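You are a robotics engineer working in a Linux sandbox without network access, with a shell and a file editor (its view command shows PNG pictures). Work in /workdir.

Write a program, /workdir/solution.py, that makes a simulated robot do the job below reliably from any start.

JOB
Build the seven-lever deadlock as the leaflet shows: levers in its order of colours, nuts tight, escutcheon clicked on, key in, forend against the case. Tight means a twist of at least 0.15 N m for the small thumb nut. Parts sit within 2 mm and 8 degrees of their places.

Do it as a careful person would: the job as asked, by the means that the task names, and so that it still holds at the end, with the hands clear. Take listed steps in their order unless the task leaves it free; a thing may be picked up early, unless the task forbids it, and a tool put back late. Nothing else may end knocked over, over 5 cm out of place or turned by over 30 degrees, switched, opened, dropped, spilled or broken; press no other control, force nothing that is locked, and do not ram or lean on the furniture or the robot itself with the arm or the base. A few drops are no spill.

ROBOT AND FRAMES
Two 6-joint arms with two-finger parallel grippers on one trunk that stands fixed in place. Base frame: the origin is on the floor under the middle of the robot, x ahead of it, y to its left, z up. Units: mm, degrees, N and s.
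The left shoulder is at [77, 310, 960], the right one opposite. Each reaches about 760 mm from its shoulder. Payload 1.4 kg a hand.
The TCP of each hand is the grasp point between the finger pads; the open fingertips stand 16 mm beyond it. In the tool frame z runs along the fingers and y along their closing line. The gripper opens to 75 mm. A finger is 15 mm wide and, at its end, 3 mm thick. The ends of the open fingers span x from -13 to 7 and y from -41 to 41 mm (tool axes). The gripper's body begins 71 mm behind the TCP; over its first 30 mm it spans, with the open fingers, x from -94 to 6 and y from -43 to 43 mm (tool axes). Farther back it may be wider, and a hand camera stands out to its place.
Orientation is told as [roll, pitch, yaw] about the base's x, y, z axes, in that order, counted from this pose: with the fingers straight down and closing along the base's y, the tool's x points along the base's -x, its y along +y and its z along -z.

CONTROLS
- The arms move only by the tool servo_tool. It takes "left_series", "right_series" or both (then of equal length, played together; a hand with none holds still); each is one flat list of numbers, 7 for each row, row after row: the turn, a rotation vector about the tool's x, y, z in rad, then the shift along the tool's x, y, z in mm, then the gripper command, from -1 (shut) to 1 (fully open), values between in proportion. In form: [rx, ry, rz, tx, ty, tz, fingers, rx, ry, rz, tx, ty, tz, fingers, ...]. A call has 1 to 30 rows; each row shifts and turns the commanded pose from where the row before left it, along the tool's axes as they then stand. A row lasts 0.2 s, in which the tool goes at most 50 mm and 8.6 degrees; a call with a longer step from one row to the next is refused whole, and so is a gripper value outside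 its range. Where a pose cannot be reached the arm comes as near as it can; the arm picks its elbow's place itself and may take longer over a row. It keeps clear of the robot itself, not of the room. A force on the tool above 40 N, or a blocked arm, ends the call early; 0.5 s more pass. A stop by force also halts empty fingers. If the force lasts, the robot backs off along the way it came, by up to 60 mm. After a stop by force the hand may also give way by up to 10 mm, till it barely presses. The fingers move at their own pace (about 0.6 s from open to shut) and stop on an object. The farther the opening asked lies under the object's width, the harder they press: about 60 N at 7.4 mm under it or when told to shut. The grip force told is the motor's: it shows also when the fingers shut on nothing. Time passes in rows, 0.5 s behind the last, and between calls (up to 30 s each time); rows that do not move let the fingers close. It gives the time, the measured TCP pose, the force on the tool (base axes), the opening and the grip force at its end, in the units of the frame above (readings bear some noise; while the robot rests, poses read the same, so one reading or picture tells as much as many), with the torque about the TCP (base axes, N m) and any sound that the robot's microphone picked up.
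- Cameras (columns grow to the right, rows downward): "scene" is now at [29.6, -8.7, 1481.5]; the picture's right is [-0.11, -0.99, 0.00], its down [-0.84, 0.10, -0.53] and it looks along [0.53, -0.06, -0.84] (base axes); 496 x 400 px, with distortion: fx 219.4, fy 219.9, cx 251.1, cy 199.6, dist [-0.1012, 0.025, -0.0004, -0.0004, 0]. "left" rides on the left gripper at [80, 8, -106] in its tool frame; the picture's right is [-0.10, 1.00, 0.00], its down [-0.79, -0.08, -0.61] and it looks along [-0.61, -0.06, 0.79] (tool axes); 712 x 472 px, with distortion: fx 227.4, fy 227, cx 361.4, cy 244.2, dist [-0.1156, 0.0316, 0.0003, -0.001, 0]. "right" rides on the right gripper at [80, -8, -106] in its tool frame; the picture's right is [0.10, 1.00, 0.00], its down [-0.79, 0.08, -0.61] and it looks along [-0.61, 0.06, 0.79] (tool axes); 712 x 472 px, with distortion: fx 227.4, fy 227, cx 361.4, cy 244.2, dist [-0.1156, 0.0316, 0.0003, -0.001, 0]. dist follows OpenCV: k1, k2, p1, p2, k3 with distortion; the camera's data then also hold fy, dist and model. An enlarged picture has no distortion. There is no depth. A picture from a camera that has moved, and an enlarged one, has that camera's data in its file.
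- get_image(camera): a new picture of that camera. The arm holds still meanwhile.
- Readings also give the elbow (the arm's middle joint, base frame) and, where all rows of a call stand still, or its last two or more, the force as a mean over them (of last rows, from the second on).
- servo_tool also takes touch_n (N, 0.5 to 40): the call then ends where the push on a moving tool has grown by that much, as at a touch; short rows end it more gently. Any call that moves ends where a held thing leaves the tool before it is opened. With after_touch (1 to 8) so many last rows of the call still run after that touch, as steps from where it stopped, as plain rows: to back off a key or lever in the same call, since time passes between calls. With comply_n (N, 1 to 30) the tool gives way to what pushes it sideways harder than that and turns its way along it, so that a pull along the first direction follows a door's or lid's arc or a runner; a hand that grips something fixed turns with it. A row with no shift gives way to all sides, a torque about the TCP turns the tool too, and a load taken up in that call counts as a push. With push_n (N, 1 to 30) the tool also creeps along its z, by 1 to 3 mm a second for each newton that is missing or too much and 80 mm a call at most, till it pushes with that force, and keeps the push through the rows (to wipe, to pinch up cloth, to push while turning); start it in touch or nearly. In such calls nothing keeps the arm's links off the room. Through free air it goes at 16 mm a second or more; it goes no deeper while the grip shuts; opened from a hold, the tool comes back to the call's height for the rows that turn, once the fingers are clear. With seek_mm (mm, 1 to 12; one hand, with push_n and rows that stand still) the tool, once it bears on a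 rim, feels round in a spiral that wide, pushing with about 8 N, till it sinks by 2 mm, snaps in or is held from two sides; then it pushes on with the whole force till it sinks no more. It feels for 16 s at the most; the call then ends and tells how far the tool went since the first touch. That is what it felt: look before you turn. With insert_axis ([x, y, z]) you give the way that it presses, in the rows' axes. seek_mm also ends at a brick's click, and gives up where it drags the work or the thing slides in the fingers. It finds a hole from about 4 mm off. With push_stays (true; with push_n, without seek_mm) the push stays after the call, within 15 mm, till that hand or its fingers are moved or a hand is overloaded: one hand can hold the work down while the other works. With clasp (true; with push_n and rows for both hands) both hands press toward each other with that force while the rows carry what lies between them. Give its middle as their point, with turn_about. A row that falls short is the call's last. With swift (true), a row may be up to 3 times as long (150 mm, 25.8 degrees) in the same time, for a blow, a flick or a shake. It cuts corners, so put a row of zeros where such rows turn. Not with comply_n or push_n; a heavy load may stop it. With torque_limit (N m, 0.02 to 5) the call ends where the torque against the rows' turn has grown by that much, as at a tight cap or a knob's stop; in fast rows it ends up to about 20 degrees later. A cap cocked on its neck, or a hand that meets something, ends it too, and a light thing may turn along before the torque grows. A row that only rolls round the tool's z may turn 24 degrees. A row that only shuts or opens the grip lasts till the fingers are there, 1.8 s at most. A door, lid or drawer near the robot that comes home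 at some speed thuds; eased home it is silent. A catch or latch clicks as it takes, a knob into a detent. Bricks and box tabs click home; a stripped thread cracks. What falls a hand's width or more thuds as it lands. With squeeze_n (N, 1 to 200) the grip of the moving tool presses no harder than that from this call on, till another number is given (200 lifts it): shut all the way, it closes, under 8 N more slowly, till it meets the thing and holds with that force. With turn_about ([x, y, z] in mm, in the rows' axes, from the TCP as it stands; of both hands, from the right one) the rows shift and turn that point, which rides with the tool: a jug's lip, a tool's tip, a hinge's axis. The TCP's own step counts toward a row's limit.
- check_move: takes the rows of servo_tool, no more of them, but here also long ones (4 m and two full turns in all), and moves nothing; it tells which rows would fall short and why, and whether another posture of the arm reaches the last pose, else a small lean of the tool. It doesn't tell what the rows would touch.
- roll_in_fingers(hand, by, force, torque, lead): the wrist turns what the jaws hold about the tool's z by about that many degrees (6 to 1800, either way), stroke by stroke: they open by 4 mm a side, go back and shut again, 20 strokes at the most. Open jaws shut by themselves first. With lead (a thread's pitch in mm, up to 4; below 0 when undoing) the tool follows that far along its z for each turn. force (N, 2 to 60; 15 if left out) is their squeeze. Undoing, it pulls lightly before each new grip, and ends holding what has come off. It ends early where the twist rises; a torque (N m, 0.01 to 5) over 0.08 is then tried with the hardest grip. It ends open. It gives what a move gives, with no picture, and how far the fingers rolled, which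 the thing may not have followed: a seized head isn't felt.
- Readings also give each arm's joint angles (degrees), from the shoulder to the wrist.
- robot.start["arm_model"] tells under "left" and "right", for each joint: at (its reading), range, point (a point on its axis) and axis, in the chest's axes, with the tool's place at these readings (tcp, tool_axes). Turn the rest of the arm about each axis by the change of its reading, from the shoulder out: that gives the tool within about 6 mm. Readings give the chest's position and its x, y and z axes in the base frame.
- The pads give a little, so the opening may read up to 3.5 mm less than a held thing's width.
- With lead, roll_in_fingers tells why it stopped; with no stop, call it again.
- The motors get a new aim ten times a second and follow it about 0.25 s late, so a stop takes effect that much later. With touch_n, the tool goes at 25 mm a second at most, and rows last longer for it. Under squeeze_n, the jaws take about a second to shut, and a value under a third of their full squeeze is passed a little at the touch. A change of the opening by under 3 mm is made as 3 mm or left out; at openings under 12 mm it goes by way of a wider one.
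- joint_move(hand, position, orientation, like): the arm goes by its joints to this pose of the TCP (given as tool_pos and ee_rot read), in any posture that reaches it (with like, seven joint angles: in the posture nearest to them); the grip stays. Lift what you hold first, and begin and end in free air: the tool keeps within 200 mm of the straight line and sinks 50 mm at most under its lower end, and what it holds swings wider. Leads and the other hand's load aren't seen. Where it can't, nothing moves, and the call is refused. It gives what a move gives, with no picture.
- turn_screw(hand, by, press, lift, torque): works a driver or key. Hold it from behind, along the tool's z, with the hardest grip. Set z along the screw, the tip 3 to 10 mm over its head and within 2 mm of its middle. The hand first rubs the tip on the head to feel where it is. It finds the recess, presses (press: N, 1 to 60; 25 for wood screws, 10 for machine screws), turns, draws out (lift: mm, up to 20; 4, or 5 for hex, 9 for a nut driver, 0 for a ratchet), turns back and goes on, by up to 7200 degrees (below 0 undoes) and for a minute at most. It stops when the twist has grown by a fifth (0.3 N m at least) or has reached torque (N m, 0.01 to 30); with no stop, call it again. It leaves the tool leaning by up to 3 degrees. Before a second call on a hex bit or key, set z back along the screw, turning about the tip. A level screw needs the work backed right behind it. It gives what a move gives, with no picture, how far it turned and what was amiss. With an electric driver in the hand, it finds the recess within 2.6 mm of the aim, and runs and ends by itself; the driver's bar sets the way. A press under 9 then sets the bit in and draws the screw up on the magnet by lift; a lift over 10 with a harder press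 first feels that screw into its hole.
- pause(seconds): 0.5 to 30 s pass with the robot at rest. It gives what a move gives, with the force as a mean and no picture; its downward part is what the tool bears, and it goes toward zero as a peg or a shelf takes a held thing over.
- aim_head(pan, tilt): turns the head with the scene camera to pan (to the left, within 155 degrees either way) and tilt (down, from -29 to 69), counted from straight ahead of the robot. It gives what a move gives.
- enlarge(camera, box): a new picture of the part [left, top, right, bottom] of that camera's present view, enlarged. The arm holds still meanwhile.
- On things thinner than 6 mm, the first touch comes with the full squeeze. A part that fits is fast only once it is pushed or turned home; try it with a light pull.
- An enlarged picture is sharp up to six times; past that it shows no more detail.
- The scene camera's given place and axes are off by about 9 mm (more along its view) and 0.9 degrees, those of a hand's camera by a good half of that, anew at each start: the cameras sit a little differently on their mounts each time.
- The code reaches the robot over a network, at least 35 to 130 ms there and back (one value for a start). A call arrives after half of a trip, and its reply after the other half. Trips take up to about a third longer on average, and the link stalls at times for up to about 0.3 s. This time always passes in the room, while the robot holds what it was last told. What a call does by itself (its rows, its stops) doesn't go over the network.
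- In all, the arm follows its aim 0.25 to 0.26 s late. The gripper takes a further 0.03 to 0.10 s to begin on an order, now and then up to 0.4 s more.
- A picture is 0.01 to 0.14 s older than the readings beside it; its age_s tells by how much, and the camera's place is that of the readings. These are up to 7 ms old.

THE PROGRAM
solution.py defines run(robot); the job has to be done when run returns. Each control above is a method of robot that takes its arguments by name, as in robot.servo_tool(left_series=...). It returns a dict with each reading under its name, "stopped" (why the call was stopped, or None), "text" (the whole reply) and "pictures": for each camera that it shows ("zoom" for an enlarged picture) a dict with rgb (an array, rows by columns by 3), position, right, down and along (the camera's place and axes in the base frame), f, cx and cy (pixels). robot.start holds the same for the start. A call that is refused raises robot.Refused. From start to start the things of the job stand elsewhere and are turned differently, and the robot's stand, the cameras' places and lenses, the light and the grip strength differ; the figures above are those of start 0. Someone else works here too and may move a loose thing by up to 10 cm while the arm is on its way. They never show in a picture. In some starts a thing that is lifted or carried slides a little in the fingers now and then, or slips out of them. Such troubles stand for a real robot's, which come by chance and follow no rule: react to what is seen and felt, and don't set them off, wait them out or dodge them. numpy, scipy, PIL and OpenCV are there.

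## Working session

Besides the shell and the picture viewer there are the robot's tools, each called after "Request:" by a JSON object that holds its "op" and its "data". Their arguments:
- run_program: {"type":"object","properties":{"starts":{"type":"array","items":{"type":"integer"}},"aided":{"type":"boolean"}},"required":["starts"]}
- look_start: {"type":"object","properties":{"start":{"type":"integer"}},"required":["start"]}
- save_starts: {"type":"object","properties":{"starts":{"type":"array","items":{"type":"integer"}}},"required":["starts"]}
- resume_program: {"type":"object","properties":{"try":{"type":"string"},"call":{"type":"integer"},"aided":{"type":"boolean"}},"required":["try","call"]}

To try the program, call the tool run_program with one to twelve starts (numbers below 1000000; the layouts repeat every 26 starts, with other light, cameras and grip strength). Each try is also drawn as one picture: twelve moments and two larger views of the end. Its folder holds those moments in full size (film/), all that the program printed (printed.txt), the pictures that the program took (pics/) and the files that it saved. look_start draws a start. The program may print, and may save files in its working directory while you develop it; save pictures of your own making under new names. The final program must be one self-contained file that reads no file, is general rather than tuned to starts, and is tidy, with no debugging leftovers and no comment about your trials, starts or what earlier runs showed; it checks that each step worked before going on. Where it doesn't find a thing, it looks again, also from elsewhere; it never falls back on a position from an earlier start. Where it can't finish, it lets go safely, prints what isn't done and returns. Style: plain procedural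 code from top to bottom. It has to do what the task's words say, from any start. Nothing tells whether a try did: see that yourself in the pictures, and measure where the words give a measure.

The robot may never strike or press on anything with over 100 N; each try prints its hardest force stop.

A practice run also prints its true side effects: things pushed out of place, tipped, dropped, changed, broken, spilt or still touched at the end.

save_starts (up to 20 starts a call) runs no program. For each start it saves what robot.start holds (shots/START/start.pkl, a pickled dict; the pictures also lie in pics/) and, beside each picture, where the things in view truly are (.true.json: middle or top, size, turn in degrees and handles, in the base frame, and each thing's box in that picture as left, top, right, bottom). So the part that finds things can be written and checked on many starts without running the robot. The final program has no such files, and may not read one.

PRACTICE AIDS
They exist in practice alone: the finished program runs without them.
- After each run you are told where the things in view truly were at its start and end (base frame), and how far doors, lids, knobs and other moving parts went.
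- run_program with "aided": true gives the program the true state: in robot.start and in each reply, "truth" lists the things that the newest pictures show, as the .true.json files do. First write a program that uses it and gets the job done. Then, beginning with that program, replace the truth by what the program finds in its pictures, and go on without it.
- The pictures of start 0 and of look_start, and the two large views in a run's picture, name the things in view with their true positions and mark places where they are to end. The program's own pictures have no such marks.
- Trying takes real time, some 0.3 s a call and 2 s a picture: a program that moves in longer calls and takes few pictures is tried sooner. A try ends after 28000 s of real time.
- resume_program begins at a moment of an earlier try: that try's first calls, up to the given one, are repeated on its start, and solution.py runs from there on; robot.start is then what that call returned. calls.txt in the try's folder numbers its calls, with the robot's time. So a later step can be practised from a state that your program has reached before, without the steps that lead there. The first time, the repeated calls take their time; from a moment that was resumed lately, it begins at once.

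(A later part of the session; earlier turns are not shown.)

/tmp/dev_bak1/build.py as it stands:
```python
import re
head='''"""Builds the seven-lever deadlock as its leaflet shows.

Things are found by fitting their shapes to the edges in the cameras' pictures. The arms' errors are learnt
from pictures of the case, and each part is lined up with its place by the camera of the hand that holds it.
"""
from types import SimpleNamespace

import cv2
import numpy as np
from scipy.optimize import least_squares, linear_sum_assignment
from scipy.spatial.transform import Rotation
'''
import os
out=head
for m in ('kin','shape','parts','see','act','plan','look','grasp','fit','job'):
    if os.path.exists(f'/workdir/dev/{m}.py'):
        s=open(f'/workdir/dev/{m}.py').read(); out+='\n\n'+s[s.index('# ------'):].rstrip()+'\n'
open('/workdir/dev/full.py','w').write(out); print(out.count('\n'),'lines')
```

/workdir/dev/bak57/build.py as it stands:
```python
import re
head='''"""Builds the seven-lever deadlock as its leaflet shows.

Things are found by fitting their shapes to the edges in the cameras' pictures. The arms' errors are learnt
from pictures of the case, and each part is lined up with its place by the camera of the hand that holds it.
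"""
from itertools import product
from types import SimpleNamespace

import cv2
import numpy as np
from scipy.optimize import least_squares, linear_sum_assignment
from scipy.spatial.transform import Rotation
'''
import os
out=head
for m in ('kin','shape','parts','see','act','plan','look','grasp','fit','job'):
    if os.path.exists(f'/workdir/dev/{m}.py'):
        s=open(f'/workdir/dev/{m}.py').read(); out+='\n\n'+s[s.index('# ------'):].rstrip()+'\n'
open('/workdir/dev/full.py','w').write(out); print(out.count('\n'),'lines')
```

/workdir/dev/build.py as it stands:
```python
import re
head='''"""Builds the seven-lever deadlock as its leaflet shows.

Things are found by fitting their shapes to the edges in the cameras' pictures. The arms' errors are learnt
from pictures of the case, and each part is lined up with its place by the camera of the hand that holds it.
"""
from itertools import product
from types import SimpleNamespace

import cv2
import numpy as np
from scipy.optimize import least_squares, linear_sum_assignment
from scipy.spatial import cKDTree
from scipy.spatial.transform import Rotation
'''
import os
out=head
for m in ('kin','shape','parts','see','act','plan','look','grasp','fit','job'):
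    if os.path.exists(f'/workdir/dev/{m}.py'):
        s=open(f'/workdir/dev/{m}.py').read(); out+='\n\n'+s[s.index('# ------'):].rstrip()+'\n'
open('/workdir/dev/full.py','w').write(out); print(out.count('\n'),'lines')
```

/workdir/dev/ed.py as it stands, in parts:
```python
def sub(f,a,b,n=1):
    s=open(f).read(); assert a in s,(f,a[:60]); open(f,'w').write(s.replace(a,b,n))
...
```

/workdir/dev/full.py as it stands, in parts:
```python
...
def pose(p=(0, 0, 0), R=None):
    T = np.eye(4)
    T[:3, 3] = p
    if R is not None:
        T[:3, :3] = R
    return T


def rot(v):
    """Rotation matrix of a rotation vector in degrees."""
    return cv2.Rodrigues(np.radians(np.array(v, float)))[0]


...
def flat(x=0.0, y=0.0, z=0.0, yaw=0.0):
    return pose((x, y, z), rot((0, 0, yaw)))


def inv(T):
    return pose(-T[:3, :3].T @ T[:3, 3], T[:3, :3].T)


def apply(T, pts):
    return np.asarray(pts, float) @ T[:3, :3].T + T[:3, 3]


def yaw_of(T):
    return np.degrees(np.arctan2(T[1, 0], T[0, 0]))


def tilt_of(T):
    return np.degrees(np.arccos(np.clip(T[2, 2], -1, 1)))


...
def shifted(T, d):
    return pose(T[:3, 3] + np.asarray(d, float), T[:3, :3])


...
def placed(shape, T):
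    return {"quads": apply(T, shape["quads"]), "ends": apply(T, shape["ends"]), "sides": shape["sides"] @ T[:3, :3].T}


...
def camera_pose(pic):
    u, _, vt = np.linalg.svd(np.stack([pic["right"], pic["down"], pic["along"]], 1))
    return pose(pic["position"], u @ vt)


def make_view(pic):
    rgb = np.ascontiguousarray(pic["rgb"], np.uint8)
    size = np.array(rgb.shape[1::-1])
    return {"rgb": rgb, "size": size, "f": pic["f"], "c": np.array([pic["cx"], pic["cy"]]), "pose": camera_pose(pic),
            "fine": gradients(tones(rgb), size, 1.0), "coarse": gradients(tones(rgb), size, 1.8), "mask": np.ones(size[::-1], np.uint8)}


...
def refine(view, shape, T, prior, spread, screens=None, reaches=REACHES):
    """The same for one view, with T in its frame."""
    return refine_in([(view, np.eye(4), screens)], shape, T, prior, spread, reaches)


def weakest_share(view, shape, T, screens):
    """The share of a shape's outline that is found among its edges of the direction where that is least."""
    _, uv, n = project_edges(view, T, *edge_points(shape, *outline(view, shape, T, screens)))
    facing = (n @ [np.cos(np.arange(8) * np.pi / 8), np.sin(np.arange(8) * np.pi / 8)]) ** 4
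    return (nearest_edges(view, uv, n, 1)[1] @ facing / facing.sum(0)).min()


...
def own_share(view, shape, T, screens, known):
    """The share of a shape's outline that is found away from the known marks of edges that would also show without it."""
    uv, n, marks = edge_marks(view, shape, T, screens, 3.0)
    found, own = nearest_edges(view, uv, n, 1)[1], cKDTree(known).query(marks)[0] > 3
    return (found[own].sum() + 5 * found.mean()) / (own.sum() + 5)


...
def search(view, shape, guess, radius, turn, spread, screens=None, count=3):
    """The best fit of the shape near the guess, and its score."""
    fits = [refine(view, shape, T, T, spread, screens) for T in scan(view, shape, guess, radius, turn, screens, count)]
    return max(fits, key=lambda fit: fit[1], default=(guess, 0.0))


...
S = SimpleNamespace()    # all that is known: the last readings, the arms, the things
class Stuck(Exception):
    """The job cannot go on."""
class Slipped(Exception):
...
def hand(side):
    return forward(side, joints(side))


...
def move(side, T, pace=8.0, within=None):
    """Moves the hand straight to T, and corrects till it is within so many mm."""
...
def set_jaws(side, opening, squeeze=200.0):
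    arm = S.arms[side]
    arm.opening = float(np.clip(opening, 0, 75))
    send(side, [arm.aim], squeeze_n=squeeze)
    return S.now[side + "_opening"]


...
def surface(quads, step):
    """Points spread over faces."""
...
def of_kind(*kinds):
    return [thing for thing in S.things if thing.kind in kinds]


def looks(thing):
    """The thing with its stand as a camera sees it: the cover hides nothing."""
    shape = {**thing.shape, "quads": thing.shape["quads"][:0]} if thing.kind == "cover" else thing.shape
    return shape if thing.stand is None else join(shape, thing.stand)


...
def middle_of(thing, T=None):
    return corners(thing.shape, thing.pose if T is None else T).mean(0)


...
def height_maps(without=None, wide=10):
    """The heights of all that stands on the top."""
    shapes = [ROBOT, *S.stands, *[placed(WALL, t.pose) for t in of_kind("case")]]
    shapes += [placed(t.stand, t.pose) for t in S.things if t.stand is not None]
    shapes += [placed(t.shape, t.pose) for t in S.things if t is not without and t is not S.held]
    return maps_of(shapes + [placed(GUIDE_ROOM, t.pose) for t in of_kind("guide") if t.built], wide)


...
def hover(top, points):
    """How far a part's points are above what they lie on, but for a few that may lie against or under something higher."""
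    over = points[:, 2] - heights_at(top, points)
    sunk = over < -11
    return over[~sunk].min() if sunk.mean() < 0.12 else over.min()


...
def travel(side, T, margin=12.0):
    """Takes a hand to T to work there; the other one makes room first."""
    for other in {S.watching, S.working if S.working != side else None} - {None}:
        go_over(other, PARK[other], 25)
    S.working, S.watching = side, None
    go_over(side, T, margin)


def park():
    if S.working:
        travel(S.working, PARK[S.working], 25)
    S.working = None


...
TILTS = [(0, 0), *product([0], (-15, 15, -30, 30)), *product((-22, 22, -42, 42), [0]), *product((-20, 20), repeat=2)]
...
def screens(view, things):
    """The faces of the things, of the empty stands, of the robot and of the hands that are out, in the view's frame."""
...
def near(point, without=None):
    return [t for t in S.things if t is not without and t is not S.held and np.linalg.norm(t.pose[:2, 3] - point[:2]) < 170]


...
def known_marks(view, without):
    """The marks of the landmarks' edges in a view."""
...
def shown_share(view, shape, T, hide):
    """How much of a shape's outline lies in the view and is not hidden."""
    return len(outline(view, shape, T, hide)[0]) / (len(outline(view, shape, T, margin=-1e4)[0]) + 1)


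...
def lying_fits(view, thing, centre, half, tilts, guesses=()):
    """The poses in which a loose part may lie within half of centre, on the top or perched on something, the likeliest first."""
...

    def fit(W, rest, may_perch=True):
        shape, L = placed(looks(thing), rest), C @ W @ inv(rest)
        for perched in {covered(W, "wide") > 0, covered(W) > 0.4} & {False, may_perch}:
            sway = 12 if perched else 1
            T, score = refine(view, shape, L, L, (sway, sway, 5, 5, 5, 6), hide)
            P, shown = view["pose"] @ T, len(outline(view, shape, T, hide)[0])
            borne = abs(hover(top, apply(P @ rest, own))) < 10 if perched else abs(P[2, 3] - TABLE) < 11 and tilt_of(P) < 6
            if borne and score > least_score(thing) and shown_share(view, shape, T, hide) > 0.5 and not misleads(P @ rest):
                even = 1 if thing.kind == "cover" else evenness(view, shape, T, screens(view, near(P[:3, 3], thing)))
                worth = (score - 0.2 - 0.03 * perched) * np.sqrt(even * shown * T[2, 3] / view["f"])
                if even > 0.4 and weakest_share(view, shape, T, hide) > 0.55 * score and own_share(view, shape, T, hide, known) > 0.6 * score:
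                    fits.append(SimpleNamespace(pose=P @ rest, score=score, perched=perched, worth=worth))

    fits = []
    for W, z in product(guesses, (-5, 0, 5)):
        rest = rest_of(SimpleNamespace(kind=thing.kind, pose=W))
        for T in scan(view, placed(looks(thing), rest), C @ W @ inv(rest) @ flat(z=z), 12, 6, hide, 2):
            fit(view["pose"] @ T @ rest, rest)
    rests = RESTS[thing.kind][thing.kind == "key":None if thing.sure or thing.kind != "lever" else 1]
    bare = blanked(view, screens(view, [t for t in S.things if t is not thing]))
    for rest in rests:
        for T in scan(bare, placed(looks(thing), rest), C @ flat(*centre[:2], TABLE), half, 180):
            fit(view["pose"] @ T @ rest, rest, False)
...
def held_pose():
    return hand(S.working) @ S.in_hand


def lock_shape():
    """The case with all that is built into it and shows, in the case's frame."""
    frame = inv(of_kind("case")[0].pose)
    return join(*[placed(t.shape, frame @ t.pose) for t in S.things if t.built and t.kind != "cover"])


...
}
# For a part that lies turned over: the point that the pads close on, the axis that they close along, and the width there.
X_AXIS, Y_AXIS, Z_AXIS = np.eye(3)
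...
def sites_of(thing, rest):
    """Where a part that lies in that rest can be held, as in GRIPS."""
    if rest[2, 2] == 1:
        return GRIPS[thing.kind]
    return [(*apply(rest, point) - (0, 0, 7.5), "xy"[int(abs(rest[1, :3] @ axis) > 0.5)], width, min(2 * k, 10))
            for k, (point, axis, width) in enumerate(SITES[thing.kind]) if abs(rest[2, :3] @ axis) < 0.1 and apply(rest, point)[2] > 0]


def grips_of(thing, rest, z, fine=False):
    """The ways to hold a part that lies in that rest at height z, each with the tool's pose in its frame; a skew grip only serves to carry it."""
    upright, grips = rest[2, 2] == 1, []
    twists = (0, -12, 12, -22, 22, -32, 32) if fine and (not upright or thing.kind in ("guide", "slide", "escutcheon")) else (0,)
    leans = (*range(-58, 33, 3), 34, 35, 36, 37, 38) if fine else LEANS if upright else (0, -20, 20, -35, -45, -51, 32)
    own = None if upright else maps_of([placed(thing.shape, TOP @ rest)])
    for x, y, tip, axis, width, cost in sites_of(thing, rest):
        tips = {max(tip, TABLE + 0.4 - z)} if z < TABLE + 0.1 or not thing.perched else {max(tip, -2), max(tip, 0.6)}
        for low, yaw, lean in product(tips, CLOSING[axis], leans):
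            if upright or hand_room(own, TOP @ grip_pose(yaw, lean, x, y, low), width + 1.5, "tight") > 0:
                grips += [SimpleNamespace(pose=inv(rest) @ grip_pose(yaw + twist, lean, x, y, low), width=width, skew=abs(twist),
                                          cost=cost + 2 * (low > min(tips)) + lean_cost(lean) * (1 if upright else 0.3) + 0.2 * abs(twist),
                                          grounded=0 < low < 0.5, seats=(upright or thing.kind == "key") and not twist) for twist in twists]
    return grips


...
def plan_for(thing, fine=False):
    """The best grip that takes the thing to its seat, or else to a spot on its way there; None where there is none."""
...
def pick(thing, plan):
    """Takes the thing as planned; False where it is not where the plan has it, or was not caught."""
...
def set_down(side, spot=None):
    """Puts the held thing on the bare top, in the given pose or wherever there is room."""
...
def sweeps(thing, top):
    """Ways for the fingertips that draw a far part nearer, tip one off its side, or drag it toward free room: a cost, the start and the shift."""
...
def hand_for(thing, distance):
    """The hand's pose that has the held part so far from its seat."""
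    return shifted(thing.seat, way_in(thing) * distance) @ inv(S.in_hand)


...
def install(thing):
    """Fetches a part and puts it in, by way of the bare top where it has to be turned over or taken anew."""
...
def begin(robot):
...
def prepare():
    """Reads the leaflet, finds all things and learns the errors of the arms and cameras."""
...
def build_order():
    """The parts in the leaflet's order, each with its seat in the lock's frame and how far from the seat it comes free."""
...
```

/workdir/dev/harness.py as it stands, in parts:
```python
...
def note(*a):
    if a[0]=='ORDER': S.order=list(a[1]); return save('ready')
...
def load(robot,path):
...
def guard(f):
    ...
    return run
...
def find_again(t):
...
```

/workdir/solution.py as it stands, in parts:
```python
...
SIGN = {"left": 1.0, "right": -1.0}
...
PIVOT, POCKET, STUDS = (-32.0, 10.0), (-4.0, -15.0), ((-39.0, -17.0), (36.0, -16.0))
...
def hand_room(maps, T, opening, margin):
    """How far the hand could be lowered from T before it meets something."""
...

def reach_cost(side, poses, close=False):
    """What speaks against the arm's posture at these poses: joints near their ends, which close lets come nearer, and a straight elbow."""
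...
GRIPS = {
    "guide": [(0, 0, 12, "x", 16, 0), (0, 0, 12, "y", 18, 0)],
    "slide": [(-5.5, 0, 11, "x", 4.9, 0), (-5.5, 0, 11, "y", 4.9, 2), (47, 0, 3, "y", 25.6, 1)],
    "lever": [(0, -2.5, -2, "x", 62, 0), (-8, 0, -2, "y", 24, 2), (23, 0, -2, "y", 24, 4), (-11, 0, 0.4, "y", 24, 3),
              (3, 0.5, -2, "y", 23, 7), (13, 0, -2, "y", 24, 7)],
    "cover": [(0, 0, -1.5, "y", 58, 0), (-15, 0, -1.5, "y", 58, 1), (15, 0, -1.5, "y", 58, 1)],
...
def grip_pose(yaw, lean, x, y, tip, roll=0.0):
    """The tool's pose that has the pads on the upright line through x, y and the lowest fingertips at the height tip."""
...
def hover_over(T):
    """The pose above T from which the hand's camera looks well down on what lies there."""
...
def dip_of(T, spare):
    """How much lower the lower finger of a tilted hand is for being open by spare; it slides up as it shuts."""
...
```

View /workdir/pics/m.png

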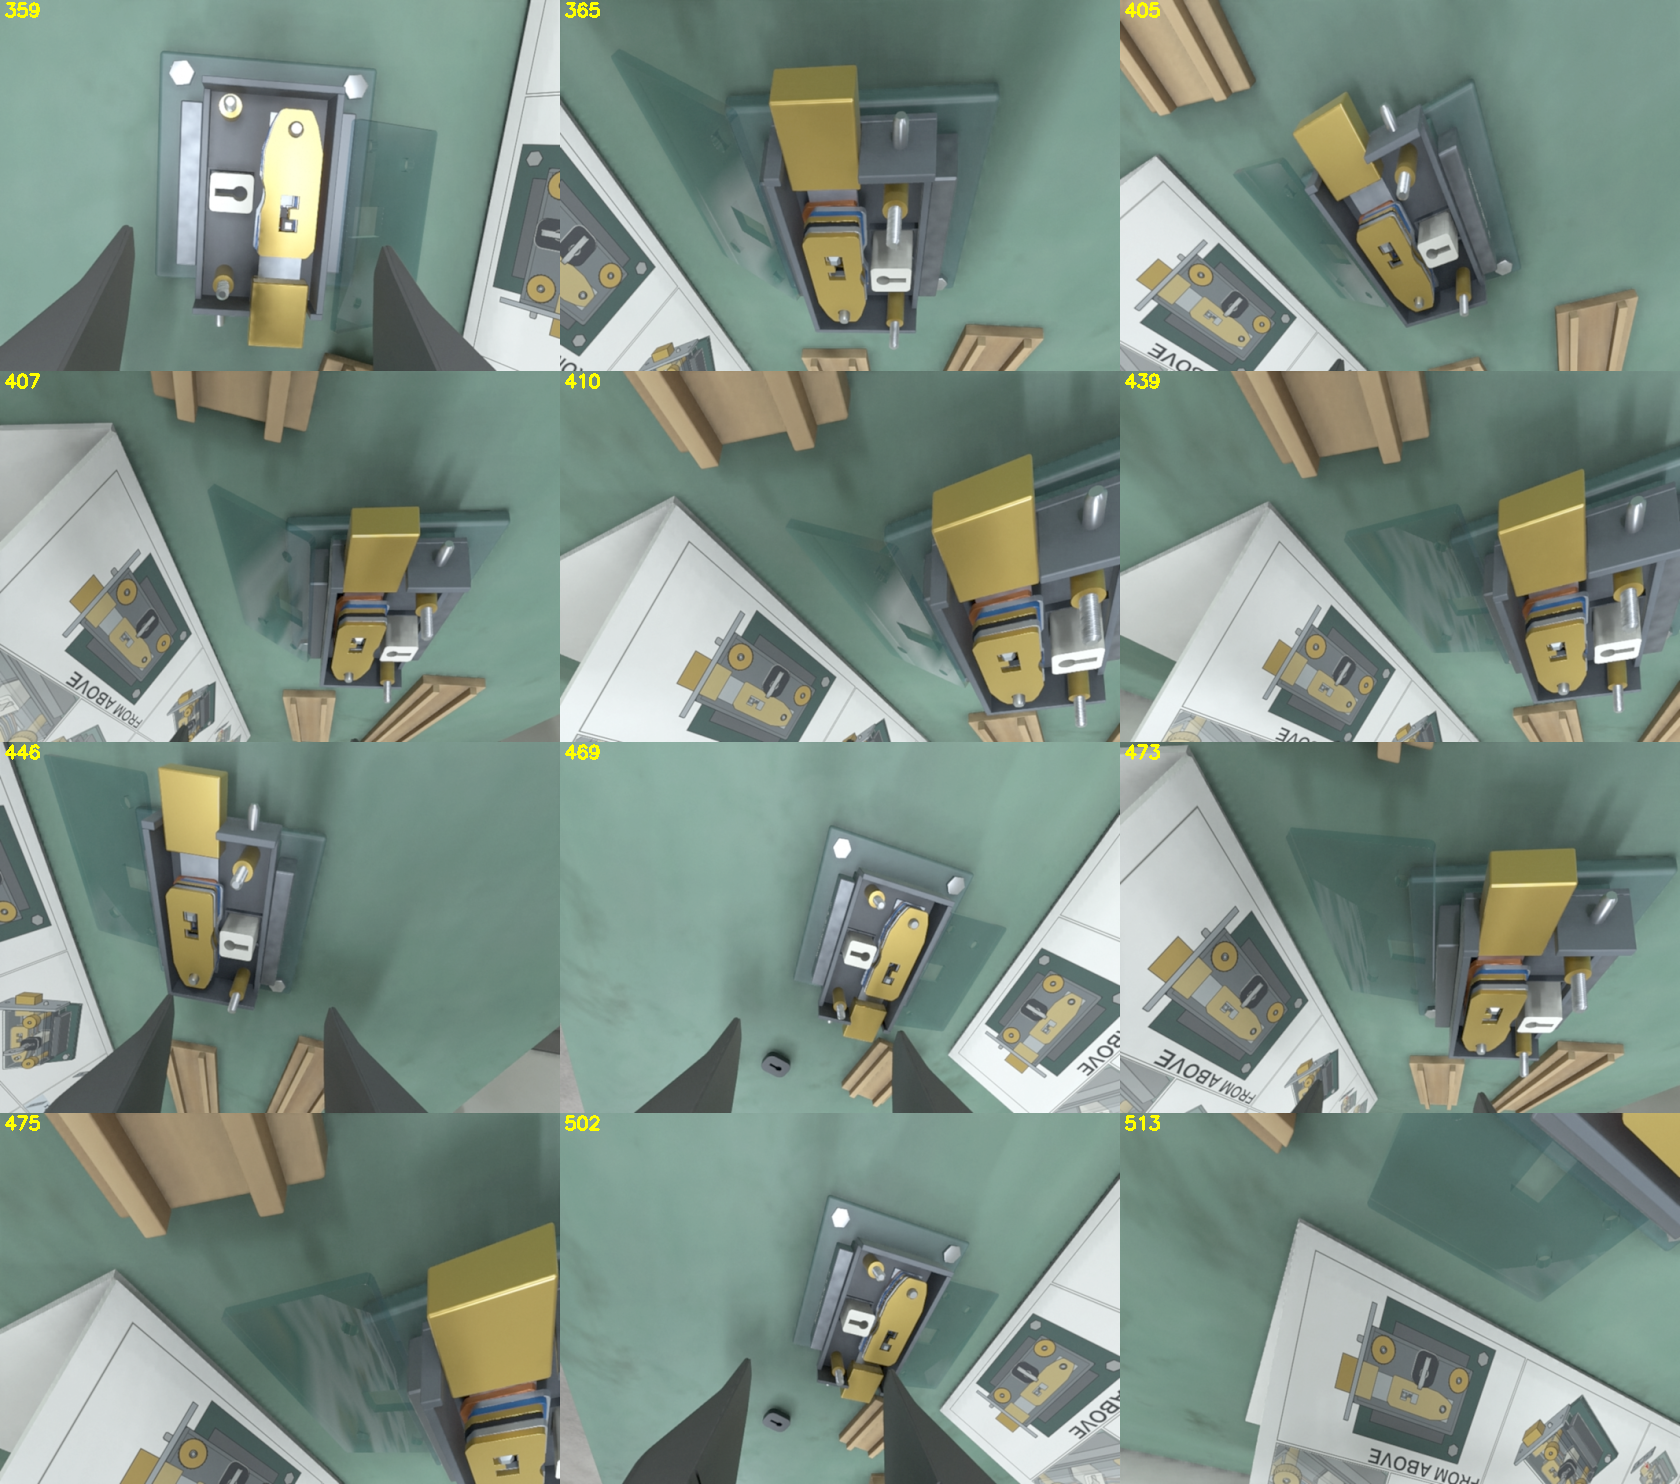

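```bash
cd /workdir; (cd dev; python3 build.py); cat > /tmp/w/c188.py <<'E'
import sys,pickle,glob,re,time,json; sys.path.insert(0,'/workdir/dev')
import full as F; from full import *
F.note=lambda *a:None
np.set_printoptions(precision=1,suppress=True,linewidth=200)
def setup(run):
    n=re.findall(r'^(\d+) .*CHECKPOINT lever',open(f'/workdir/runs/{run}/log.txt').read(),re.M)[-1]
    vars(S).update(pickle.load(open(f'/workdir/runs/{run}/cp_{n}.pkl','rb'))[0])
    t=of_kind('cover')[0]; S.stands.append(placed(t.stand,t.pose)); t.home=t.pose; t.stand=None; t.sure=True; S.working=S.watching=None
    return t
def getview(run,n):
    f=f'/workdir/runs/{run}/pics/{n}_zoom.png'; p=json.load(open(f[:-3]+'json')); p['rgb']=np.ascontiguousarray(cv2.imread(f)[...,::-1])
    v={**make_view(p),'pose':camera_pose(p),'name':'right'}; case=of_kind('case')[0]; g=inv(v['pose'])@case.pose
    T,s=max((search(v,lock_shape(),g@flat(z=z),40,6,(3,3,3,10,10,10),None) for z in (-15,0,15)),key=lambda f:f[1]); T,s=refine(v,lock_shape(),T,T,(3,3,3,10,10,10))
    v['pose']=case.pose@inv(T); v['s']=s; return v
def show(W): return f'{W[:3,3]} yaw {yaw_of(W):.0f} tilt {tilt_of(W):.0f}'
E
cat > /tmp/w/c188a.py <<'E'
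exec(open('/tmp/w/c188.py').read())
t=setup('074_start136'); print(of_kind('case')[0].pose[:3,3],of_kind('leaflet')[0].pose[:3,3])
off=of_kind('case')[0].pose[:3,3]-(535,-55,740)
W=flat(604+off[0],-65+off[1],745,-90)@pose(R=rot((-9.5,0,0))); t.pose=W; t.perched=True
maps=height_maps(t,6); own=surface(t.shape['quads'],3.0); print('hover',hover(maps['tight'],apply(W,own)))
V={}
for n in (469,473,475,502,504,507,509,511,529):
    v=V[n]=getview('088_start188',n); C=inv(v['pose']); sh=looks(t)
    for name,hide in (('nohide',screens(v,[])),('lock',screens(v,near(W[:3,3],t)))):
        T,s=refine(v,sh,C@W,C@W,(12,12,5,5,5,6),hide)
        print(n,round(v['s'],2),name,show(v['pose']@T),'score %.2f shown %.2f weak %.2f own %.2f'%(s,shown_share(v,sh,T,hide),weakest_share(v,sh,T,hide) if s else 0,own_share(v,sh,T,hide,known_marks(v,t)) if s else 0),flush=True)
pickle.dump(V,open('/tmp/w/V188.pkl','wb'))
E
cat > /tmp/w/c188b.py <<'E'
exec(open('/tmp/w/c188.py').read())
t=setup('074_start136')
off=of_kind('case')[0].pose[:3,3]-(535,-55,740)
t.perched=True
for x,y,z,tl in ((604,-65,745,-9.5),(609,-65,744.5,-8.5),(613,-65,744,-8),(618,-65,740,0),(626,-65,740,0)):
    t.pose=flat(x+off[0],y+off[1],z,-90)@pose(R=rot((tl,0,0))); t.perched=bool(tl); t0=time.time()
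    p=plan_for(t); print(x,y,'plan',p and (p.side,p.grip.pose[:3,3],p.opening,p.spot is not None),round(time.time()-t0),flush=True)
    top=height_maps(t)['tight']; print('  sweeps',[(round(c,1),s,d) for c,s,d in sorted(sweeps(t,top),key=lambda o:o[0])[:6]])
im=np.clip(height_maps()['tight']/3,0,255).astype(np.uint8)[1000:2000,700:1600]; cv2.imwrite('/workdir/pics/h.png',im)
E
export OMP_NUM_THREADS=1; (time python3 /tmp/w/c188a.py) > /tmp/w/a.txt 2>&1 & (time python3 /tmp/w/c188b.py) > /tmp/w/b.txt 2>&1; wait; cat /tmp/w/a.txt /tmp/w/b.txt
```

```text
2556 lines
[539.4 -58.  740. ] [666.2  69.1 740. ]
hover 0.2136194300403531
469 0.61 nohide [608.1 -67.7 744.8] yaw -90 tilt 10 score 0.61 shown 1.00 weak 0.50 own 0.53
469 0.61 lock [608.2 -67.7 744.5] yaw -90 tilt 10 score 0.67 shown 0.63 weak 0.50 own 0.67
473 0.57 nohide [608.8 -69.  745.2] yaw -90 tilt 10 score 0.52 shown 1.00 weak 0.43 own 0.52
473 0.57 lock [608.8 -69.  745.2] yaw -90 tilt 10 score 0.52 shown 1.00 weak 0.43 own 0.52
475 0.57 nohide [608.8 -68.  745.3] yaw -90 tilt 10 score 0.42 shown 1.00 weak 0.27 own 0.45
475 0.57 lock [608.9 -67.9 745.2] yaw -90 tilt 10 score 0.51 shown 0.82 weak 0.40 own 0.52
502 0.63 nohide [607.5 -67.8 744.4] yaw -90 tilt 9 score 0.47 shown 1.00 weak 0.36 own 0.46
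502 0.63 lock [606.2 -67.7 744.6] yaw -89 tilt 6 score 0.56 shown 0.56 weak 0.45 own 0.59
504 0.65 nohide [607.3 -68.3 745.3] yaw -90 tilt 10 score 0.32 shown 1.00 weak 0.26 own 0.27
504 0.65 lock [608.2 -68.4 745. ] yaw -90 tilt 11 score 0.70 shown 0.29 weak 0.59 own 0.72
507 0.66 nohide [609.9 -68.1 745.2] yaw -91 tilt 12 score 0.38 shown 1.00 weak 0.36 own 0.32
507 0.66 lock [608.5 -68.  744.7] yaw -91 tilt 8 score 0.57 shown 0.52 weak 0.52 own 0.56
509 0.6 nohide [609.9 -66.6 742.6] yaw -91 tilt 9 score 0.34 shown 1.00 weak 0.21 own 0.36
509 0.6 lock [608.3 -68.1 744.2] yaw -90 tilt 10 score 0.48 shown 0.83 weak 0.41 own 0.48
511 0.6 nohide [609.9 -68.2 744.2] yaw -90 tilt 10 score 0.31 shown 1.00 weak 0.26 own 0.26
511 0.6 lock [609.1 -68.4 744.6] yaw -90 tilt 10 score 0.53 shown 0.47 weak 0.38 own 0.53
529 0.69 nohide [609.  -67.8 745.9] yaw -90 tilt 13 score 0.36 shown 1.00 weak 0.27 own 0.33
529 0.69 lock [607.2 -67.8 744.7] yaw -90 tilt 8 score 0.75 shown 0.35 weak 0.66 own 0.75

real	0m36.222s
user	0m33.267s
sys	0m2.974s
604 -65 plan None 0
  sweeps [(np.float64(-4.5), array([607.7, -62.2, 745.2]), array([ 10. , -17.3,   0. ])), (np.float64(-4.5), array([607.7, -67.7, 745.2]), array([ 10. , -17.3,   0. ])), (np.float64(-4.4), array([607.7, -62.2, 745.2]), array([17.5, 30.3,  0. ])), (np.float64(-4.4), array([607.7, -67.7, 745.2]), array([17.5, 30.3,  0. ])), (np.float64(-4.2), array([607.7, -62.2, 745.2]), array([ 8.7, -5. ,  0. ])), (np.float64(-4.2), array([607.7, -67.7, 745.2]), array([ 8.7, -5. ,  0. ]))]
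609 -65 plan None 0
  sweeps [(np.float64(-4.4), array([612.6, -62.2, 744.7]), array([ 5. , -8.7,  0. ])), (np.float64(-4.4), array([612.6, -67.7, 744.7]), array([ 5. , -8.7,  0. ])), (np.float64(-4.4), array([612.6, -62.2, 744.7]), array([ 8.7, -5. ,  0. ])), (np.float64(-4.4), array([612.6, -67.7, 744.7]), array([ 8.7, -5. ,  0. ])), (np.float64(-4.3), array([612.6, -62.2, 744.7]), array([ 10. , -17.3,   0. ])), (np.float64(-4.3), array([612.6, -67.7, 744.7]), array([ 10. , -17.3,   0. ]))]
613 -65 plan None 0
  sweeps [(np.float64(-4.4), array([616.6, -62.2, 744.2]), array([ -0., -10.,   0.])), (np.float64(-4.4), array([616.6, -67.7, 744.2]), array([ -0., -10.,   0.])), (np.float64(-4.4), array([616.6, -62.2, 744.2]), array([ 5. , -8.7,  0. ])), (np.float64(-4.4), array([616.6, -67.7, 744.2]), array([ 5. , -8.7,  0. ])), (np.float64(-4.3), array([616.6, -62.2, 744.2]), array([ -0., -20.,   0.])), (np.float64(-4.3), array([616.6, -67.7, 744.2]), array([ -0., -20.,   0.]))]
618 -65 plan None 0
  sweeps [(np.float64(-4.4), array([622.9, -67.7, 740. ]), array([ 0., 35.,  0.])), (np.float64(-4.4), array([622.9, -62.2, 740. ]), array([ 0., 35.,  0.])), (np.float64(-4.4), array([622.9, -67.7, 740. ]), array([ -0., -10.,   0.])), (np.float64(-4.4), array([622.9, -62.2, 740. ]), array([ -0., -10.,   0.])), (np.float64(-4.1), array([622.9, -67.7, 740. ]), array([ -0., -20.,   0.])), (np.float64(-4.1), array([622.9, -62.2, 740. ]), array([ -0., -20.,   0.]))]
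626 -65 plan None 0
  sweeps [(np.float64(-4.4), array([630.9, -67.7, 740. ]), array([-10. , -17.3,   0. ])), (np.float64(-4.4), array([630.9, -62.2, 740. ]), array([-10. , -17.3,   0. ])), (np.float64(-4.2), array([630.9, -67.7, 740. ]), array([-8.7, -5. ,  0. ])), (np.float64(-4.2), array([630.9, -62.2, 740. ]), array([-8.7, -5. ,  0. ])), (np.float64(-4.1), array([630.9, -67.7, 740. ]), array([-5. , -8.7,  0. ])), (np.float64(-4.1), array([630.9, -62.2, 740. ]), array([-5. , -8.7,  0. ]))]

real	0m2.963s
user	0m2.651s
sys	0m0.216s
```

View /workdir/pics/h.png

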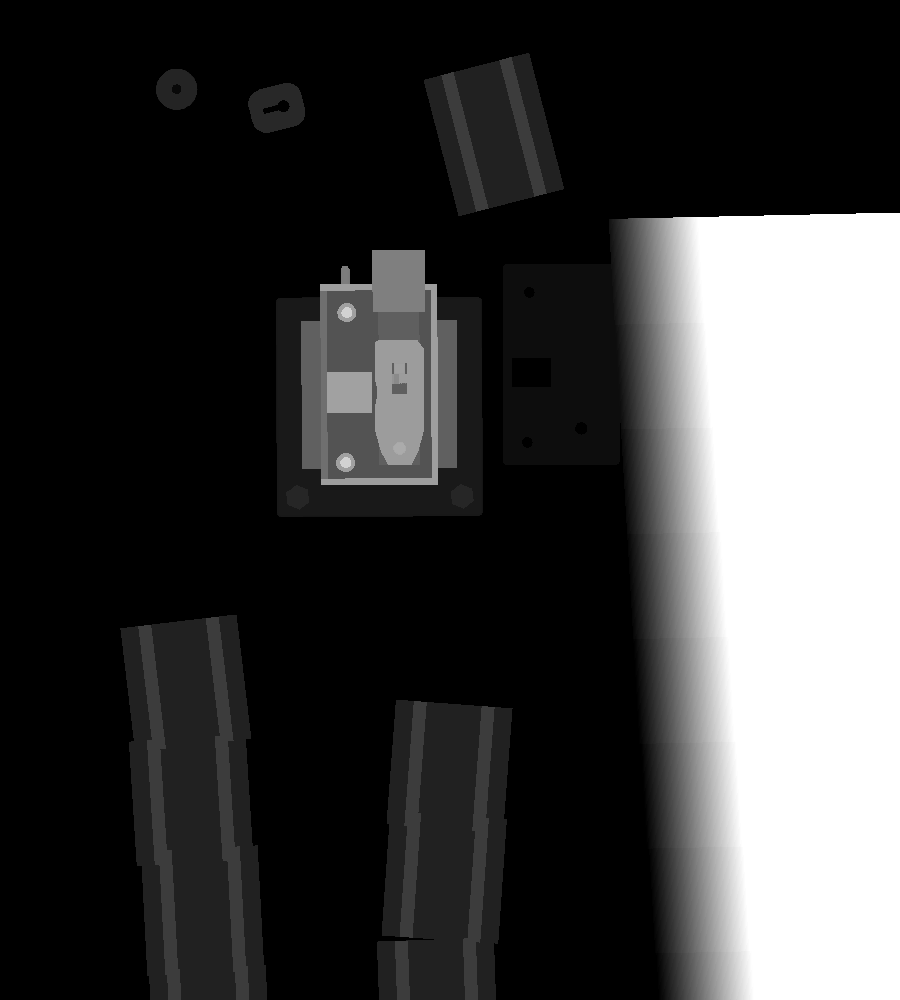

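```bash
cd /workdir; mkdir -p dev/bak88; cp dev/{kin,shape,parts,see,act,plan,look,grasp,fit,job}.py dev/bak88/; grep -n "^POCKET\|POCKET," solution.py | head -3; cat > /tmp/w/c188b.py <<'E'
exec(open('/tmp/w/c188.py').read())
t=setup('074_start136')
off=of_kind('case')[0].pose[:3,3]-(535,-55,740)
F.GRIPS['cover']=[(POCKET[0],11.9,0.4,'y',34.2,9)]
for x,y,z,tl in ((604,-65,745,-9.5),(598,-65,754,-29),(618,-65,740,0)):
    t.pose=flat(x+off[0],y+off[1],z,-90)@pose(R=rot((tl,0,0))); t.perched=bool(tl); t0=time.time()
    p=plan_for(t); print(x,y,'plan',p and (p.side,p.grip.pose[:3,3],180-tilt_of(p.grip.pose),p.opening,p.spot is not None),round(time.time()-t0),flush=True)
    maps=[height_maps(w,5) for w in (None,t)]
    for yaw,lean in product((0,180),(-52,-45,-38,-31,-24,-17,-10,0,20)):
        T=t.pose@grip_pose(yaw,lean,POCKET[0],11.9,0.6)
        print('   ',yaw,lean,[round(float(reach_cost(s,(T,hover_over(T)),True)),1) for s in SIGN],[round(float(hand_room(m,T,o,k)),1) for m,o,k in ((maps[0],43.2,'near'),(maps[0],43.2,'tight'),(maps[1],43.2,'near'))],round(dip_of(T,9),1))
E
python3 /tmp/w/c188b.py; grep -n "^def hand_room" -B12 -A10 solution.py; cat dev/ed.py
```

```text
243:PIVOT, POCKET, STUDS = (-32.0, 10.0), (-4.0, -15.0), ((-39.0, -17.0), (36.0, -16.0))
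2485:    steps = [(of_kind("guide")[0], flat(*POCKET, FLOOR), 3.0), (of_kind("slide")[0], flat(13.5, PIVOT[1], FLOOR), PIVOT_TOP - FLOOR)]
604 -65 plan None 0
    0 -52 [inf, inf] [-9.2, -9.2, -9.2] 1.2
    0 -45 [inf, inf] [-0.3, -0.3, -0.3] 1.2
    0 -38 [inf, inf] [-0.3, -0.3, -0.3] 1.2
    0 -31 [inf, inf] [-0.6, -0.3, -0.3] 1.2
    0 -24 [inf, inf] [-0.8, -0.3, -0.3] 1.2
    0 -17 [inf, inf] [-1.9, -0.3, -0.3] 1.2
    0 -10 [inf, inf] [-3.5, -0.3, -0.3] 1.2
    0 0 [inf, inf] [-4.1, -1.9, -0.3] 1.2
    0 20 [inf, inf] [-4.1, -2.7, -2.6] 1.2
    180 -52 [inf, inf] [-11.2, -11.2, -11.2] 1.2
    180 -45 [inf, inf] [-0.3, -0.3, -0.3] 1.2
    180 -38 [inf, inf] [-0.3, -0.3, -0.3] 1.2
    180 -31 [inf, inf] [-0.6, -0.3, -0.3] 1.2
    180 -24 [inf, inf] [-0.8, -0.3, -0.3] 1.2
    180 -17 [inf, inf] [-1.9, -0.3, -0.3] 1.2
    180 -10 [inf, inf] [-3.5, -0.3, -0.3] 1.2
    180 0 [inf, inf] [-4.1, -1.9, -0.3] 1.2
    180 20 [inf, inf] [-4.1, -2.7, -0.3] 1.2
598 -65 plan None 0
    0 -52 [inf, inf] [-12.3, -12.3, -12.3] 3.6
    0 -45 [inf, inf] [-13.5, -13.5, -13.5] 3.6
    0 -38 [inf, inf] [-15.0, -15.0, -15.0] 3.6
    0 -31 [inf, inf] [-17.8, -17.8, -17.8] 3.6
    0 -24 [inf, inf] [-19.5, -19.5, -19.5] 3.6
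    0 -17 [inf, inf] [-22.1, -22.1, -22.1] 3.6
    0 -10 [inf, inf] [-23.8, -23.8, -23.8] 3.6
    0 0 [inf, inf] [-25.8, -25.8, -25.8] 3.6
    0 20 [inf, inf] [-28.1, -28.1, -28.1] 3.6
    180 -52 [inf, inf] [-28.1, -28.1, -28.1] 3.6
    180 -45 [inf, inf] [-28.4, -28.4, -28.4] 3.6
    180 -38 [inf, inf] [-28.8, -28.8, -28.8] 3.6
    180 -31 [inf, inf] [-25.5, -25.5, -25.5] 3.6
    180 -24 [inf, inf] [-24.5, -24.5, -24.5] 3.6
    180 -17 [inf, inf] [-22.9, -22.9, -22.9] 3.6
    180 -10 [inf, inf] [-20.8, -20.8, -20.8] 3.6
    180 0 [inf, inf] [-17.9, -17.9, -17.9] 3.6
    180 20 [inf, inf] [-13.8, -13.8, -13.8] 3.6
618 -65 plan None 0
    0 -52 [inf, inf] [-7.7, -7.7, -7.7] 0.0
    0 -45 [inf, inf] [-7.5, -3.6, -7.5] 0.0
    0 -38 [inf, inf] [-7.5, -2.6, -7.5] 0.0
    0 -31 [inf, inf] [-7.5, -2.0, -7.5] 0.0
    0 -24 [inf, inf] [-7.4, -2.2, -7.4] 0.0
    0 -17 [inf, inf] [-6.8, -2.0, -6.8] 0.0
    0 -10 [inf, inf] [-6.9, -2.5, -6.9] 0.0
    0 0 [inf, inf] [-7.1, -3.3, -7.1] 0.0
    0 20 [inf, inf] [-9.3, -9.0, -9.3] 0.0
    180 -52 [inf, inf] [-15.9, -15.9, -15.9] 0.0
    180 -45 [inf, inf] [-7.5, -4.2, -7.5] 0.0
    180 -38 [inf, inf] [-7.5, -3.7, -7.5] 0.0
    180 -31 [inf, inf] [-7.5, -3.7, -7.5] 0.0
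    180 -24 [inf, inf] [-7.4, -3.6, -7.4] 0.0
    180 -17 [inf, inf] [-7.3, -3.5, -7.3] 0.0
    180 -10 [inf, inf] [-7.2, -3.4, -7.2] 0.0
    180 0 [inf, inf] [-7.1, -3.3, -7.1] 0.0
    180 20 [inf, inf] [-7.4, -2.5, -7.4] 0.0
948-    return np.concatenate([points, points * (1, -1, 1)])
949-
950-
951-def bulk(T, opening):
952-    """Points on the hand behind its fingers, with a margin below them."""
953-    return apply(T, np.concatenate([BODY_POINTS, both_sides(ROOT_POINTS, opening)])) - (0, 0, 4)
954-
955-
956-def finger_room(top, T, opening):
957-    return headroom(top, apply(T, both_sides(FINGER_POINTS, opening)))
958-
959-
960:def hand_room(maps, T, opening, margin):
961-    """How far the hand could be lowered from T before it meets something."""
962-    return min(finger_room(maps[margin], T, opening), headroom(maps["wide"], bulk(T, opening)))
963-
964-
965-def reach_cost(side, poses, close=False):
966-    """What speaks against the arm's posture at these poses: joints near their ends, which close lets come nearer, and a straight elbow."""
967-    q = np.array([inverse(side, T) for T in poses])
968-    room = min(joint_room(q), joint_room(q - S.arms[side].usual))
969-    return np.inf if room < (2 if close else 4) else 0.4 * max(13 - room, 0) + 3 * max(4 - room, 0) + 0.1 * max(54 - q[:, 2].min(), 0)
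970-
def sub(f,a,b,n=1):
    s=open(f).read(); assert a in s,(f,a[:60]); open(f,'w').write(s.replace(a,b,n))
def between(f,a,b,new):
    s=open(f).read(); i=s.index(a); j=s.index(b,i) if b else len(s); open(f,'w').write(s[:i]+new+s[j:])
```

```bash
cd /workdir; cat > /tmp/w/c188b.py <<'E'
exec(open('/tmp/w/c188.py').read())
t=setup('074_start136')
off=of_kind('case')[0].pose[:3,3]-(535,-55,740)
F.GRIPS['cover']=F.GRIPS['cover'][:3]+[(26.7,-15,0.4,'x',46.6,9),(-30.7,-15,0.4,'x',38.6,9)]
for x,y,z,tl in ((604,-65,745,-9.5),(598,-65,754,-29),(618,-65,740,0)):
    t.pose=flat(x+off[0],y+off[1],z,-90)@pose(R=rot((tl,0,0))); t.perched=bool(tl); t0=time.time()
    p=plan_for(t); print(x,y,'plan',p and (p.side,p.grip.pose[:3,3],180-tilt_of(p.grip.pose),p.opening,p.spot is not None and show(p.spot)),round(time.time()-t0),flush=True)
    maps=[height_maps(w,5) for w in (None,t)]
    for yaw,lean in product((90,-90),(-52,-45,-38,-31,-24,-17,-10,0,20)):
        T=t.pose@grip_pose(yaw,lean,26.7,-15,0.6); r=[round(float(reach_cost(s,(T,hover_over(T)),True)),1) for s in SIGN]
        if min(r)<1e9: print('   ',yaw,lean,r,[round(float(hand_room(m,T,o,k)),1) for m,o,k in ((maps[0],55.6,'near'),(maps[0],55.6,'tight'),(maps[1],55.6,'near'))],round(dip_of(T,9),1))
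E
python3 /tmp/w/c188b.py
```

```text
604 -65 plan ('right', array([ 26.7, -20.3,  16.5]), np.float64(34.0), 58.6, False) 1
    90 -52 [inf, 0.0] [-14.5, -11.6, -14.5] 0.0
    90 -45 [inf, 0.0] [-8.5, -4.7, -8.5] 0.0
    90 -38 [inf, 0.0] [-0.5, 3.6, -0.5] 0.0
    90 -31 [inf, 10.3] [0.8, 3.8, 0.8] 0.0
598 -65 plan ('right', array([ 26.7, -22.6,  14.6]), np.float64(52.0), 58.6, False) 0
    90 -52 [inf, 2.9] [2.0, 5.3, 13.7] 0.0
618 -65 plan ('right', array([ 26.7, -19.8,  16.7]), np.float64(30.99999999999997), 58.6, False) 0
    90 -52 [inf, 0.0] [-18.2, -16.8, -18.2] 0.0
    90 -45 [inf, 0.0] [-11.4, -9.0, -11.4] 0.0
    90 -38 [inf, 0.0] [-2.8, 0.6, -2.8] 0.0
    90 -31 [inf, 0.0] [0.6, 0.6, 0.6] 0.0
    90 -24 [inf, 9.9] [0.6, 0.6, 0.6] 0.0
```

```bash
cd /workdir/dev; cat > e.py <<'E'
from ed import *
sub('grasp.py','''# For a part that lies turned over:''','''# Last resorts of the same form, which only serve to carry a part to free room: between the cover's window and one of its ends.
MAKESHIFTS = {"cover": [(26.7, POCKET[1], -1.5, "x", 46.6, 30), (-30.7, POCKET[1], -1.5, "x", 38.6, 31)]}
# For a part that lies turned over:''')
sub('grasp.py','''    for x, y, tip, axis, width, cost in sites_of(thing, rest):
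''','''    makeshifts = MAKESHIFTS.get(thing.kind, []) if fine and upright else []
    for site in sites_of(thing, rest) + makeshifts:
        x, y, tip, axis, width, cost = site
        seats = (upright or thing.kind == "key") and site not in makeshifts
''')
sub('grasp.py','''seats=(upright or thing.kind == "key") and not twist)''','''seats=seats and not twist)''')
s=open('look.py').read(); i=s.index('    def fit(W, rest, may_perch=True):'); j=s.index('    fits = []\n',i)
body=s[i:j].replace('hide','screened')
body=body.replace('''        for perched in''','''        screened = np.concatenate([hide, screens(view, near(W[:3, 3], thing))]) if thing.kind == "cover" else hide
        for perched in''',1)
open('look.py','w').write(s[:i]+body+s[j:]); print(body)
E
cp full.py /tmp/w/full_old.py; python3 e.py; python3 build.py; cd ..; cat > /tmp/w/c188c.py <<'E'
import sys; src=open('/tmp/w/c188.py').read()
if sys.argv[1]=='old': src=src.replace('import full as F; from full import *','import full_old as F; from full_old import *')
exec(src)
t=setup('074_start136'); off=of_kind('case')[0].pose[:3,3]-(535,-55,740)
t.pose=flat(604+off[0]+7,-65+off[1]-12,745,-90)@pose(R=rot((-9.5,0,0))); t.perched=True
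V=pickle.load(open('/tmp/w/V188.pkl','rb'))
for n in (502,507,509,511):
    for tl in (TILTS[:1],):
        t0=time.time(); fits=lying_fits(V[n],t,middle_of(t),80 if n==502 else 20,tl,[t.pose])
        print(n,len(tl),round(time.time()-t0),'s',[(round(float(f.score),2),round(float(f.worth),1),show(f.pose)) for f in fits[:4]],flush=True)
E
export OMP_NUM_THREADS=1; python3 /tmp/w/c188c.py old > /tmp/w/a.txt 2>&1 & python3 /tmp/w/c188c.py new > /tmp/w/b.txt 2>&1; wait; cat /tmp/w/a.txt; echo; cat /tmp/w/b.txt; grep -n "^def travel" -A16 solution.py; grep -n "^def set_jaws" -A14 solution.py
```

```text
    def fit(W, rest, may_perch=True):
        shape, L = placed(looks(thing), rest), C @ W @ inv(rest)
        screened = np.concatenate([hide, screens(view, near(W[:3, 3], thing))]) if thing.kind == "cover" else hide
        for perched in {covered(W, "wide") > 0, covered(W) > 0.4} & {False, may_perch}:
            sway = 12 if perched else 1
            T, score = refine(view, shape, L, L, (sway, sway, 5, 5, 5, 6), screened)
            P, shown = view["pose"] @ T, len(outline(view, shape, T, screened)[0])
            borne = abs(hover(top, apply(P @ rest, own))) < 10 if perched else abs(P[2, 3] - TABLE) < 11 and tilt_of(P) < 6
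            if borne and score > least_score(thing) and shown_share(view, shape, T, screened) > 0.5 and not misleads(P @ rest):
                even = 1 if thing.kind == "cover" else evenness(view, shape, T, screens(view, near(P[:3, 3], thing)))
                worth = (score - 0.2 - 0.03 * perched) * np.sqrt(even * shown * T[2, 3] / view["f"])
                if even > 0.4 and weakest_share(view, shape, T, screened) > 0.55 * score and own_share(view, shape, T, screened, known) > 0.6 * score:
                    fits.append(SimpleNamespace(pose=P @ rest, score=score, perched=perched, worth=worth))


2562 lines
502 1 2 s [(0.49, 3.3, '[608.8 -67.6 745.3] yaw -90 tilt 14'), (0.49, 3.3, '[608.7 -67.5 745.4] yaw -90 tilt 14'), (0.48, 3.2, '[607.1 -67.7 745.1] yaw -90 tilt 9'), (0.48, 3.2, '[607.  -67.6 745.2] yaw -90 tilt 9')]
507 1 2 s [(0.45, 2.7, '[613.1 -68.2 744.7] yaw -90 tilt 17'), (0.45, 2.7, '[612.9 -68.3 744.9] yaw -90 tilt 17'), (0.39, 2.0, '[611.8 -67.6 742.8] yaw -91 tilt 12'), (0.39, 2.0, '[611.4 -67.7 743.3] yaw -91 tilt 12')]
509 1 3 s [(0.4, 2.1, '[608.2 -68.3 744.4] yaw -90 tilt 10'), (0.4, 2.1, '[608.3 -68.1 744.2] yaw -90 tilt 10')]
511 1 3 s []

502 1 3 s [(0.58, 3.4, '[605.  -67.5 745.9] yaw -89 tilt 6'), (0.59, 3.4, '[605.3 -67.5 745.7] yaw -89 tilt 6'), (0.59, 3.4, '[605.4 -67.5 745.5] yaw -89 tilt 6'), (0.59, 3.4, '[605.4 -67.6 745.2] yaw -89 tilt 5')]
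507 1 2 s [(0.58, 3.2, '[608.7 -67.9 744.5] yaw -91 tilt 8'), (0.58, 3.2, '[608.5 -68.  744.8] yaw -91 tilt 8'), (0.58, 3.2, '[608.3 -68.  745. ] yaw -91 tilt 8'), (0.57, 3.1, '[608.5 -68.  744.7] yaw -91 tilt 8')]
509 1 4 s [(0.49, 2.9, '[608.4 -68.  744.2] yaw -90 tilt 10'), (0.49, 2.9, '[608.4 -68.1 744.2] yaw -90 tilt 10'), (0.48, 2.9, '[608.3 -68.2 744.3] yaw -90 tilt 10'), (0.48, 2.9, '[608.4 -68.1 744.2] yaw -90 tilt 10')]
511 1 3 s []
1017:def travel(side, T, margin=12.0):
1018-    """Takes a hand to T to work there; the other one makes room first."""
1019-    for other in {S.watching, S.working if S.working != side else None} - {None}:
1020-        go_over(other, PARK[other], 25)
1021-    S.working, S.watching = side, None
1022-    go_over(side, T, margin)
1023-
1024-
1025-def park():
1026-    if S.working:
1027-        travel(S.working, PARK[S.working], 25)
1028-    S.working = None
1029-
1030-
1031-# ---------------------------------------------------------------- finding things
1032-# A thing has a kind, a pose, a shape, and a stand (a shape in its frame) while it rests on one.
1033-TOP = flat(500, -10, TABLE)
796:def set_jaws(side, opening, squeeze=200.0):
797-    arm = S.arms[side]
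798-    arm.opening = float(np.clip(opening, 0, 75))
799-    send(side, [arm.aim], squeeze_n=squeeze)
800-    return S.now[side + "_opening"]
801-
802-
803-def load_angles(side, force, point=None):
804-    """How far the joints' aims must lie beyond them for the hand to press with that force (N) at that point."""
805-    T = hand(side)
806-    moment = np.zeros(3) if point is None else np.cross(point - T[:3, 3], force)
807-    return np.degrees(jacobian(side, joints(side)).T @ np.r_[force, moment] / 1000 / STIFFNESS)
808-
809-
810-def lens_pixels(name, P):
```

```bash
cd /workdir; cat > solution.py <<'E'
import sys; sys.path.insert(0,'/workdir/dev')
from harness import *
import itertools
def r(robot):
    F.begin(robot); F.prepare(); F.build_order(); t=F.of_kind('cover')[0]
    views=F.search_views; F.search_views=lambda last: itertools.islice(views(last),4)
    cmd=F.command
    def command(c,**a):
        if time.time()-T0>420: raise F.Stuck('practice time')
        return cmd(c,**a)
    F.command=command
    for shift in ((42,-10,0),(-45,10,0),(55,5,0)):
        for _ in range(5):
            plan=F.plan_for(t)
            if F.pick(t,plan):
                if plan.spot is None: break
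                F.set_down(plan.side,plan.spot)
        side=plan.side
        F.travel(side,F.shifted(F.hand_for(t,t.clear+12),shift)); note('DROP',F.held_pose())
        t.pose=F.held_pose(); S.held=None; F.set_jaws(side,75); F.move(side,F.shifted(F.hand(side),(0,0,35)),4)
        F.find_again(t); note('FOUND',t.pose)
        F.install(t); print('installed after drop',shift,round(time.time()-T0)); t.built=False; t.perched=True
    F.park()
run=guard(r)
E
```

```text
(no output)
```

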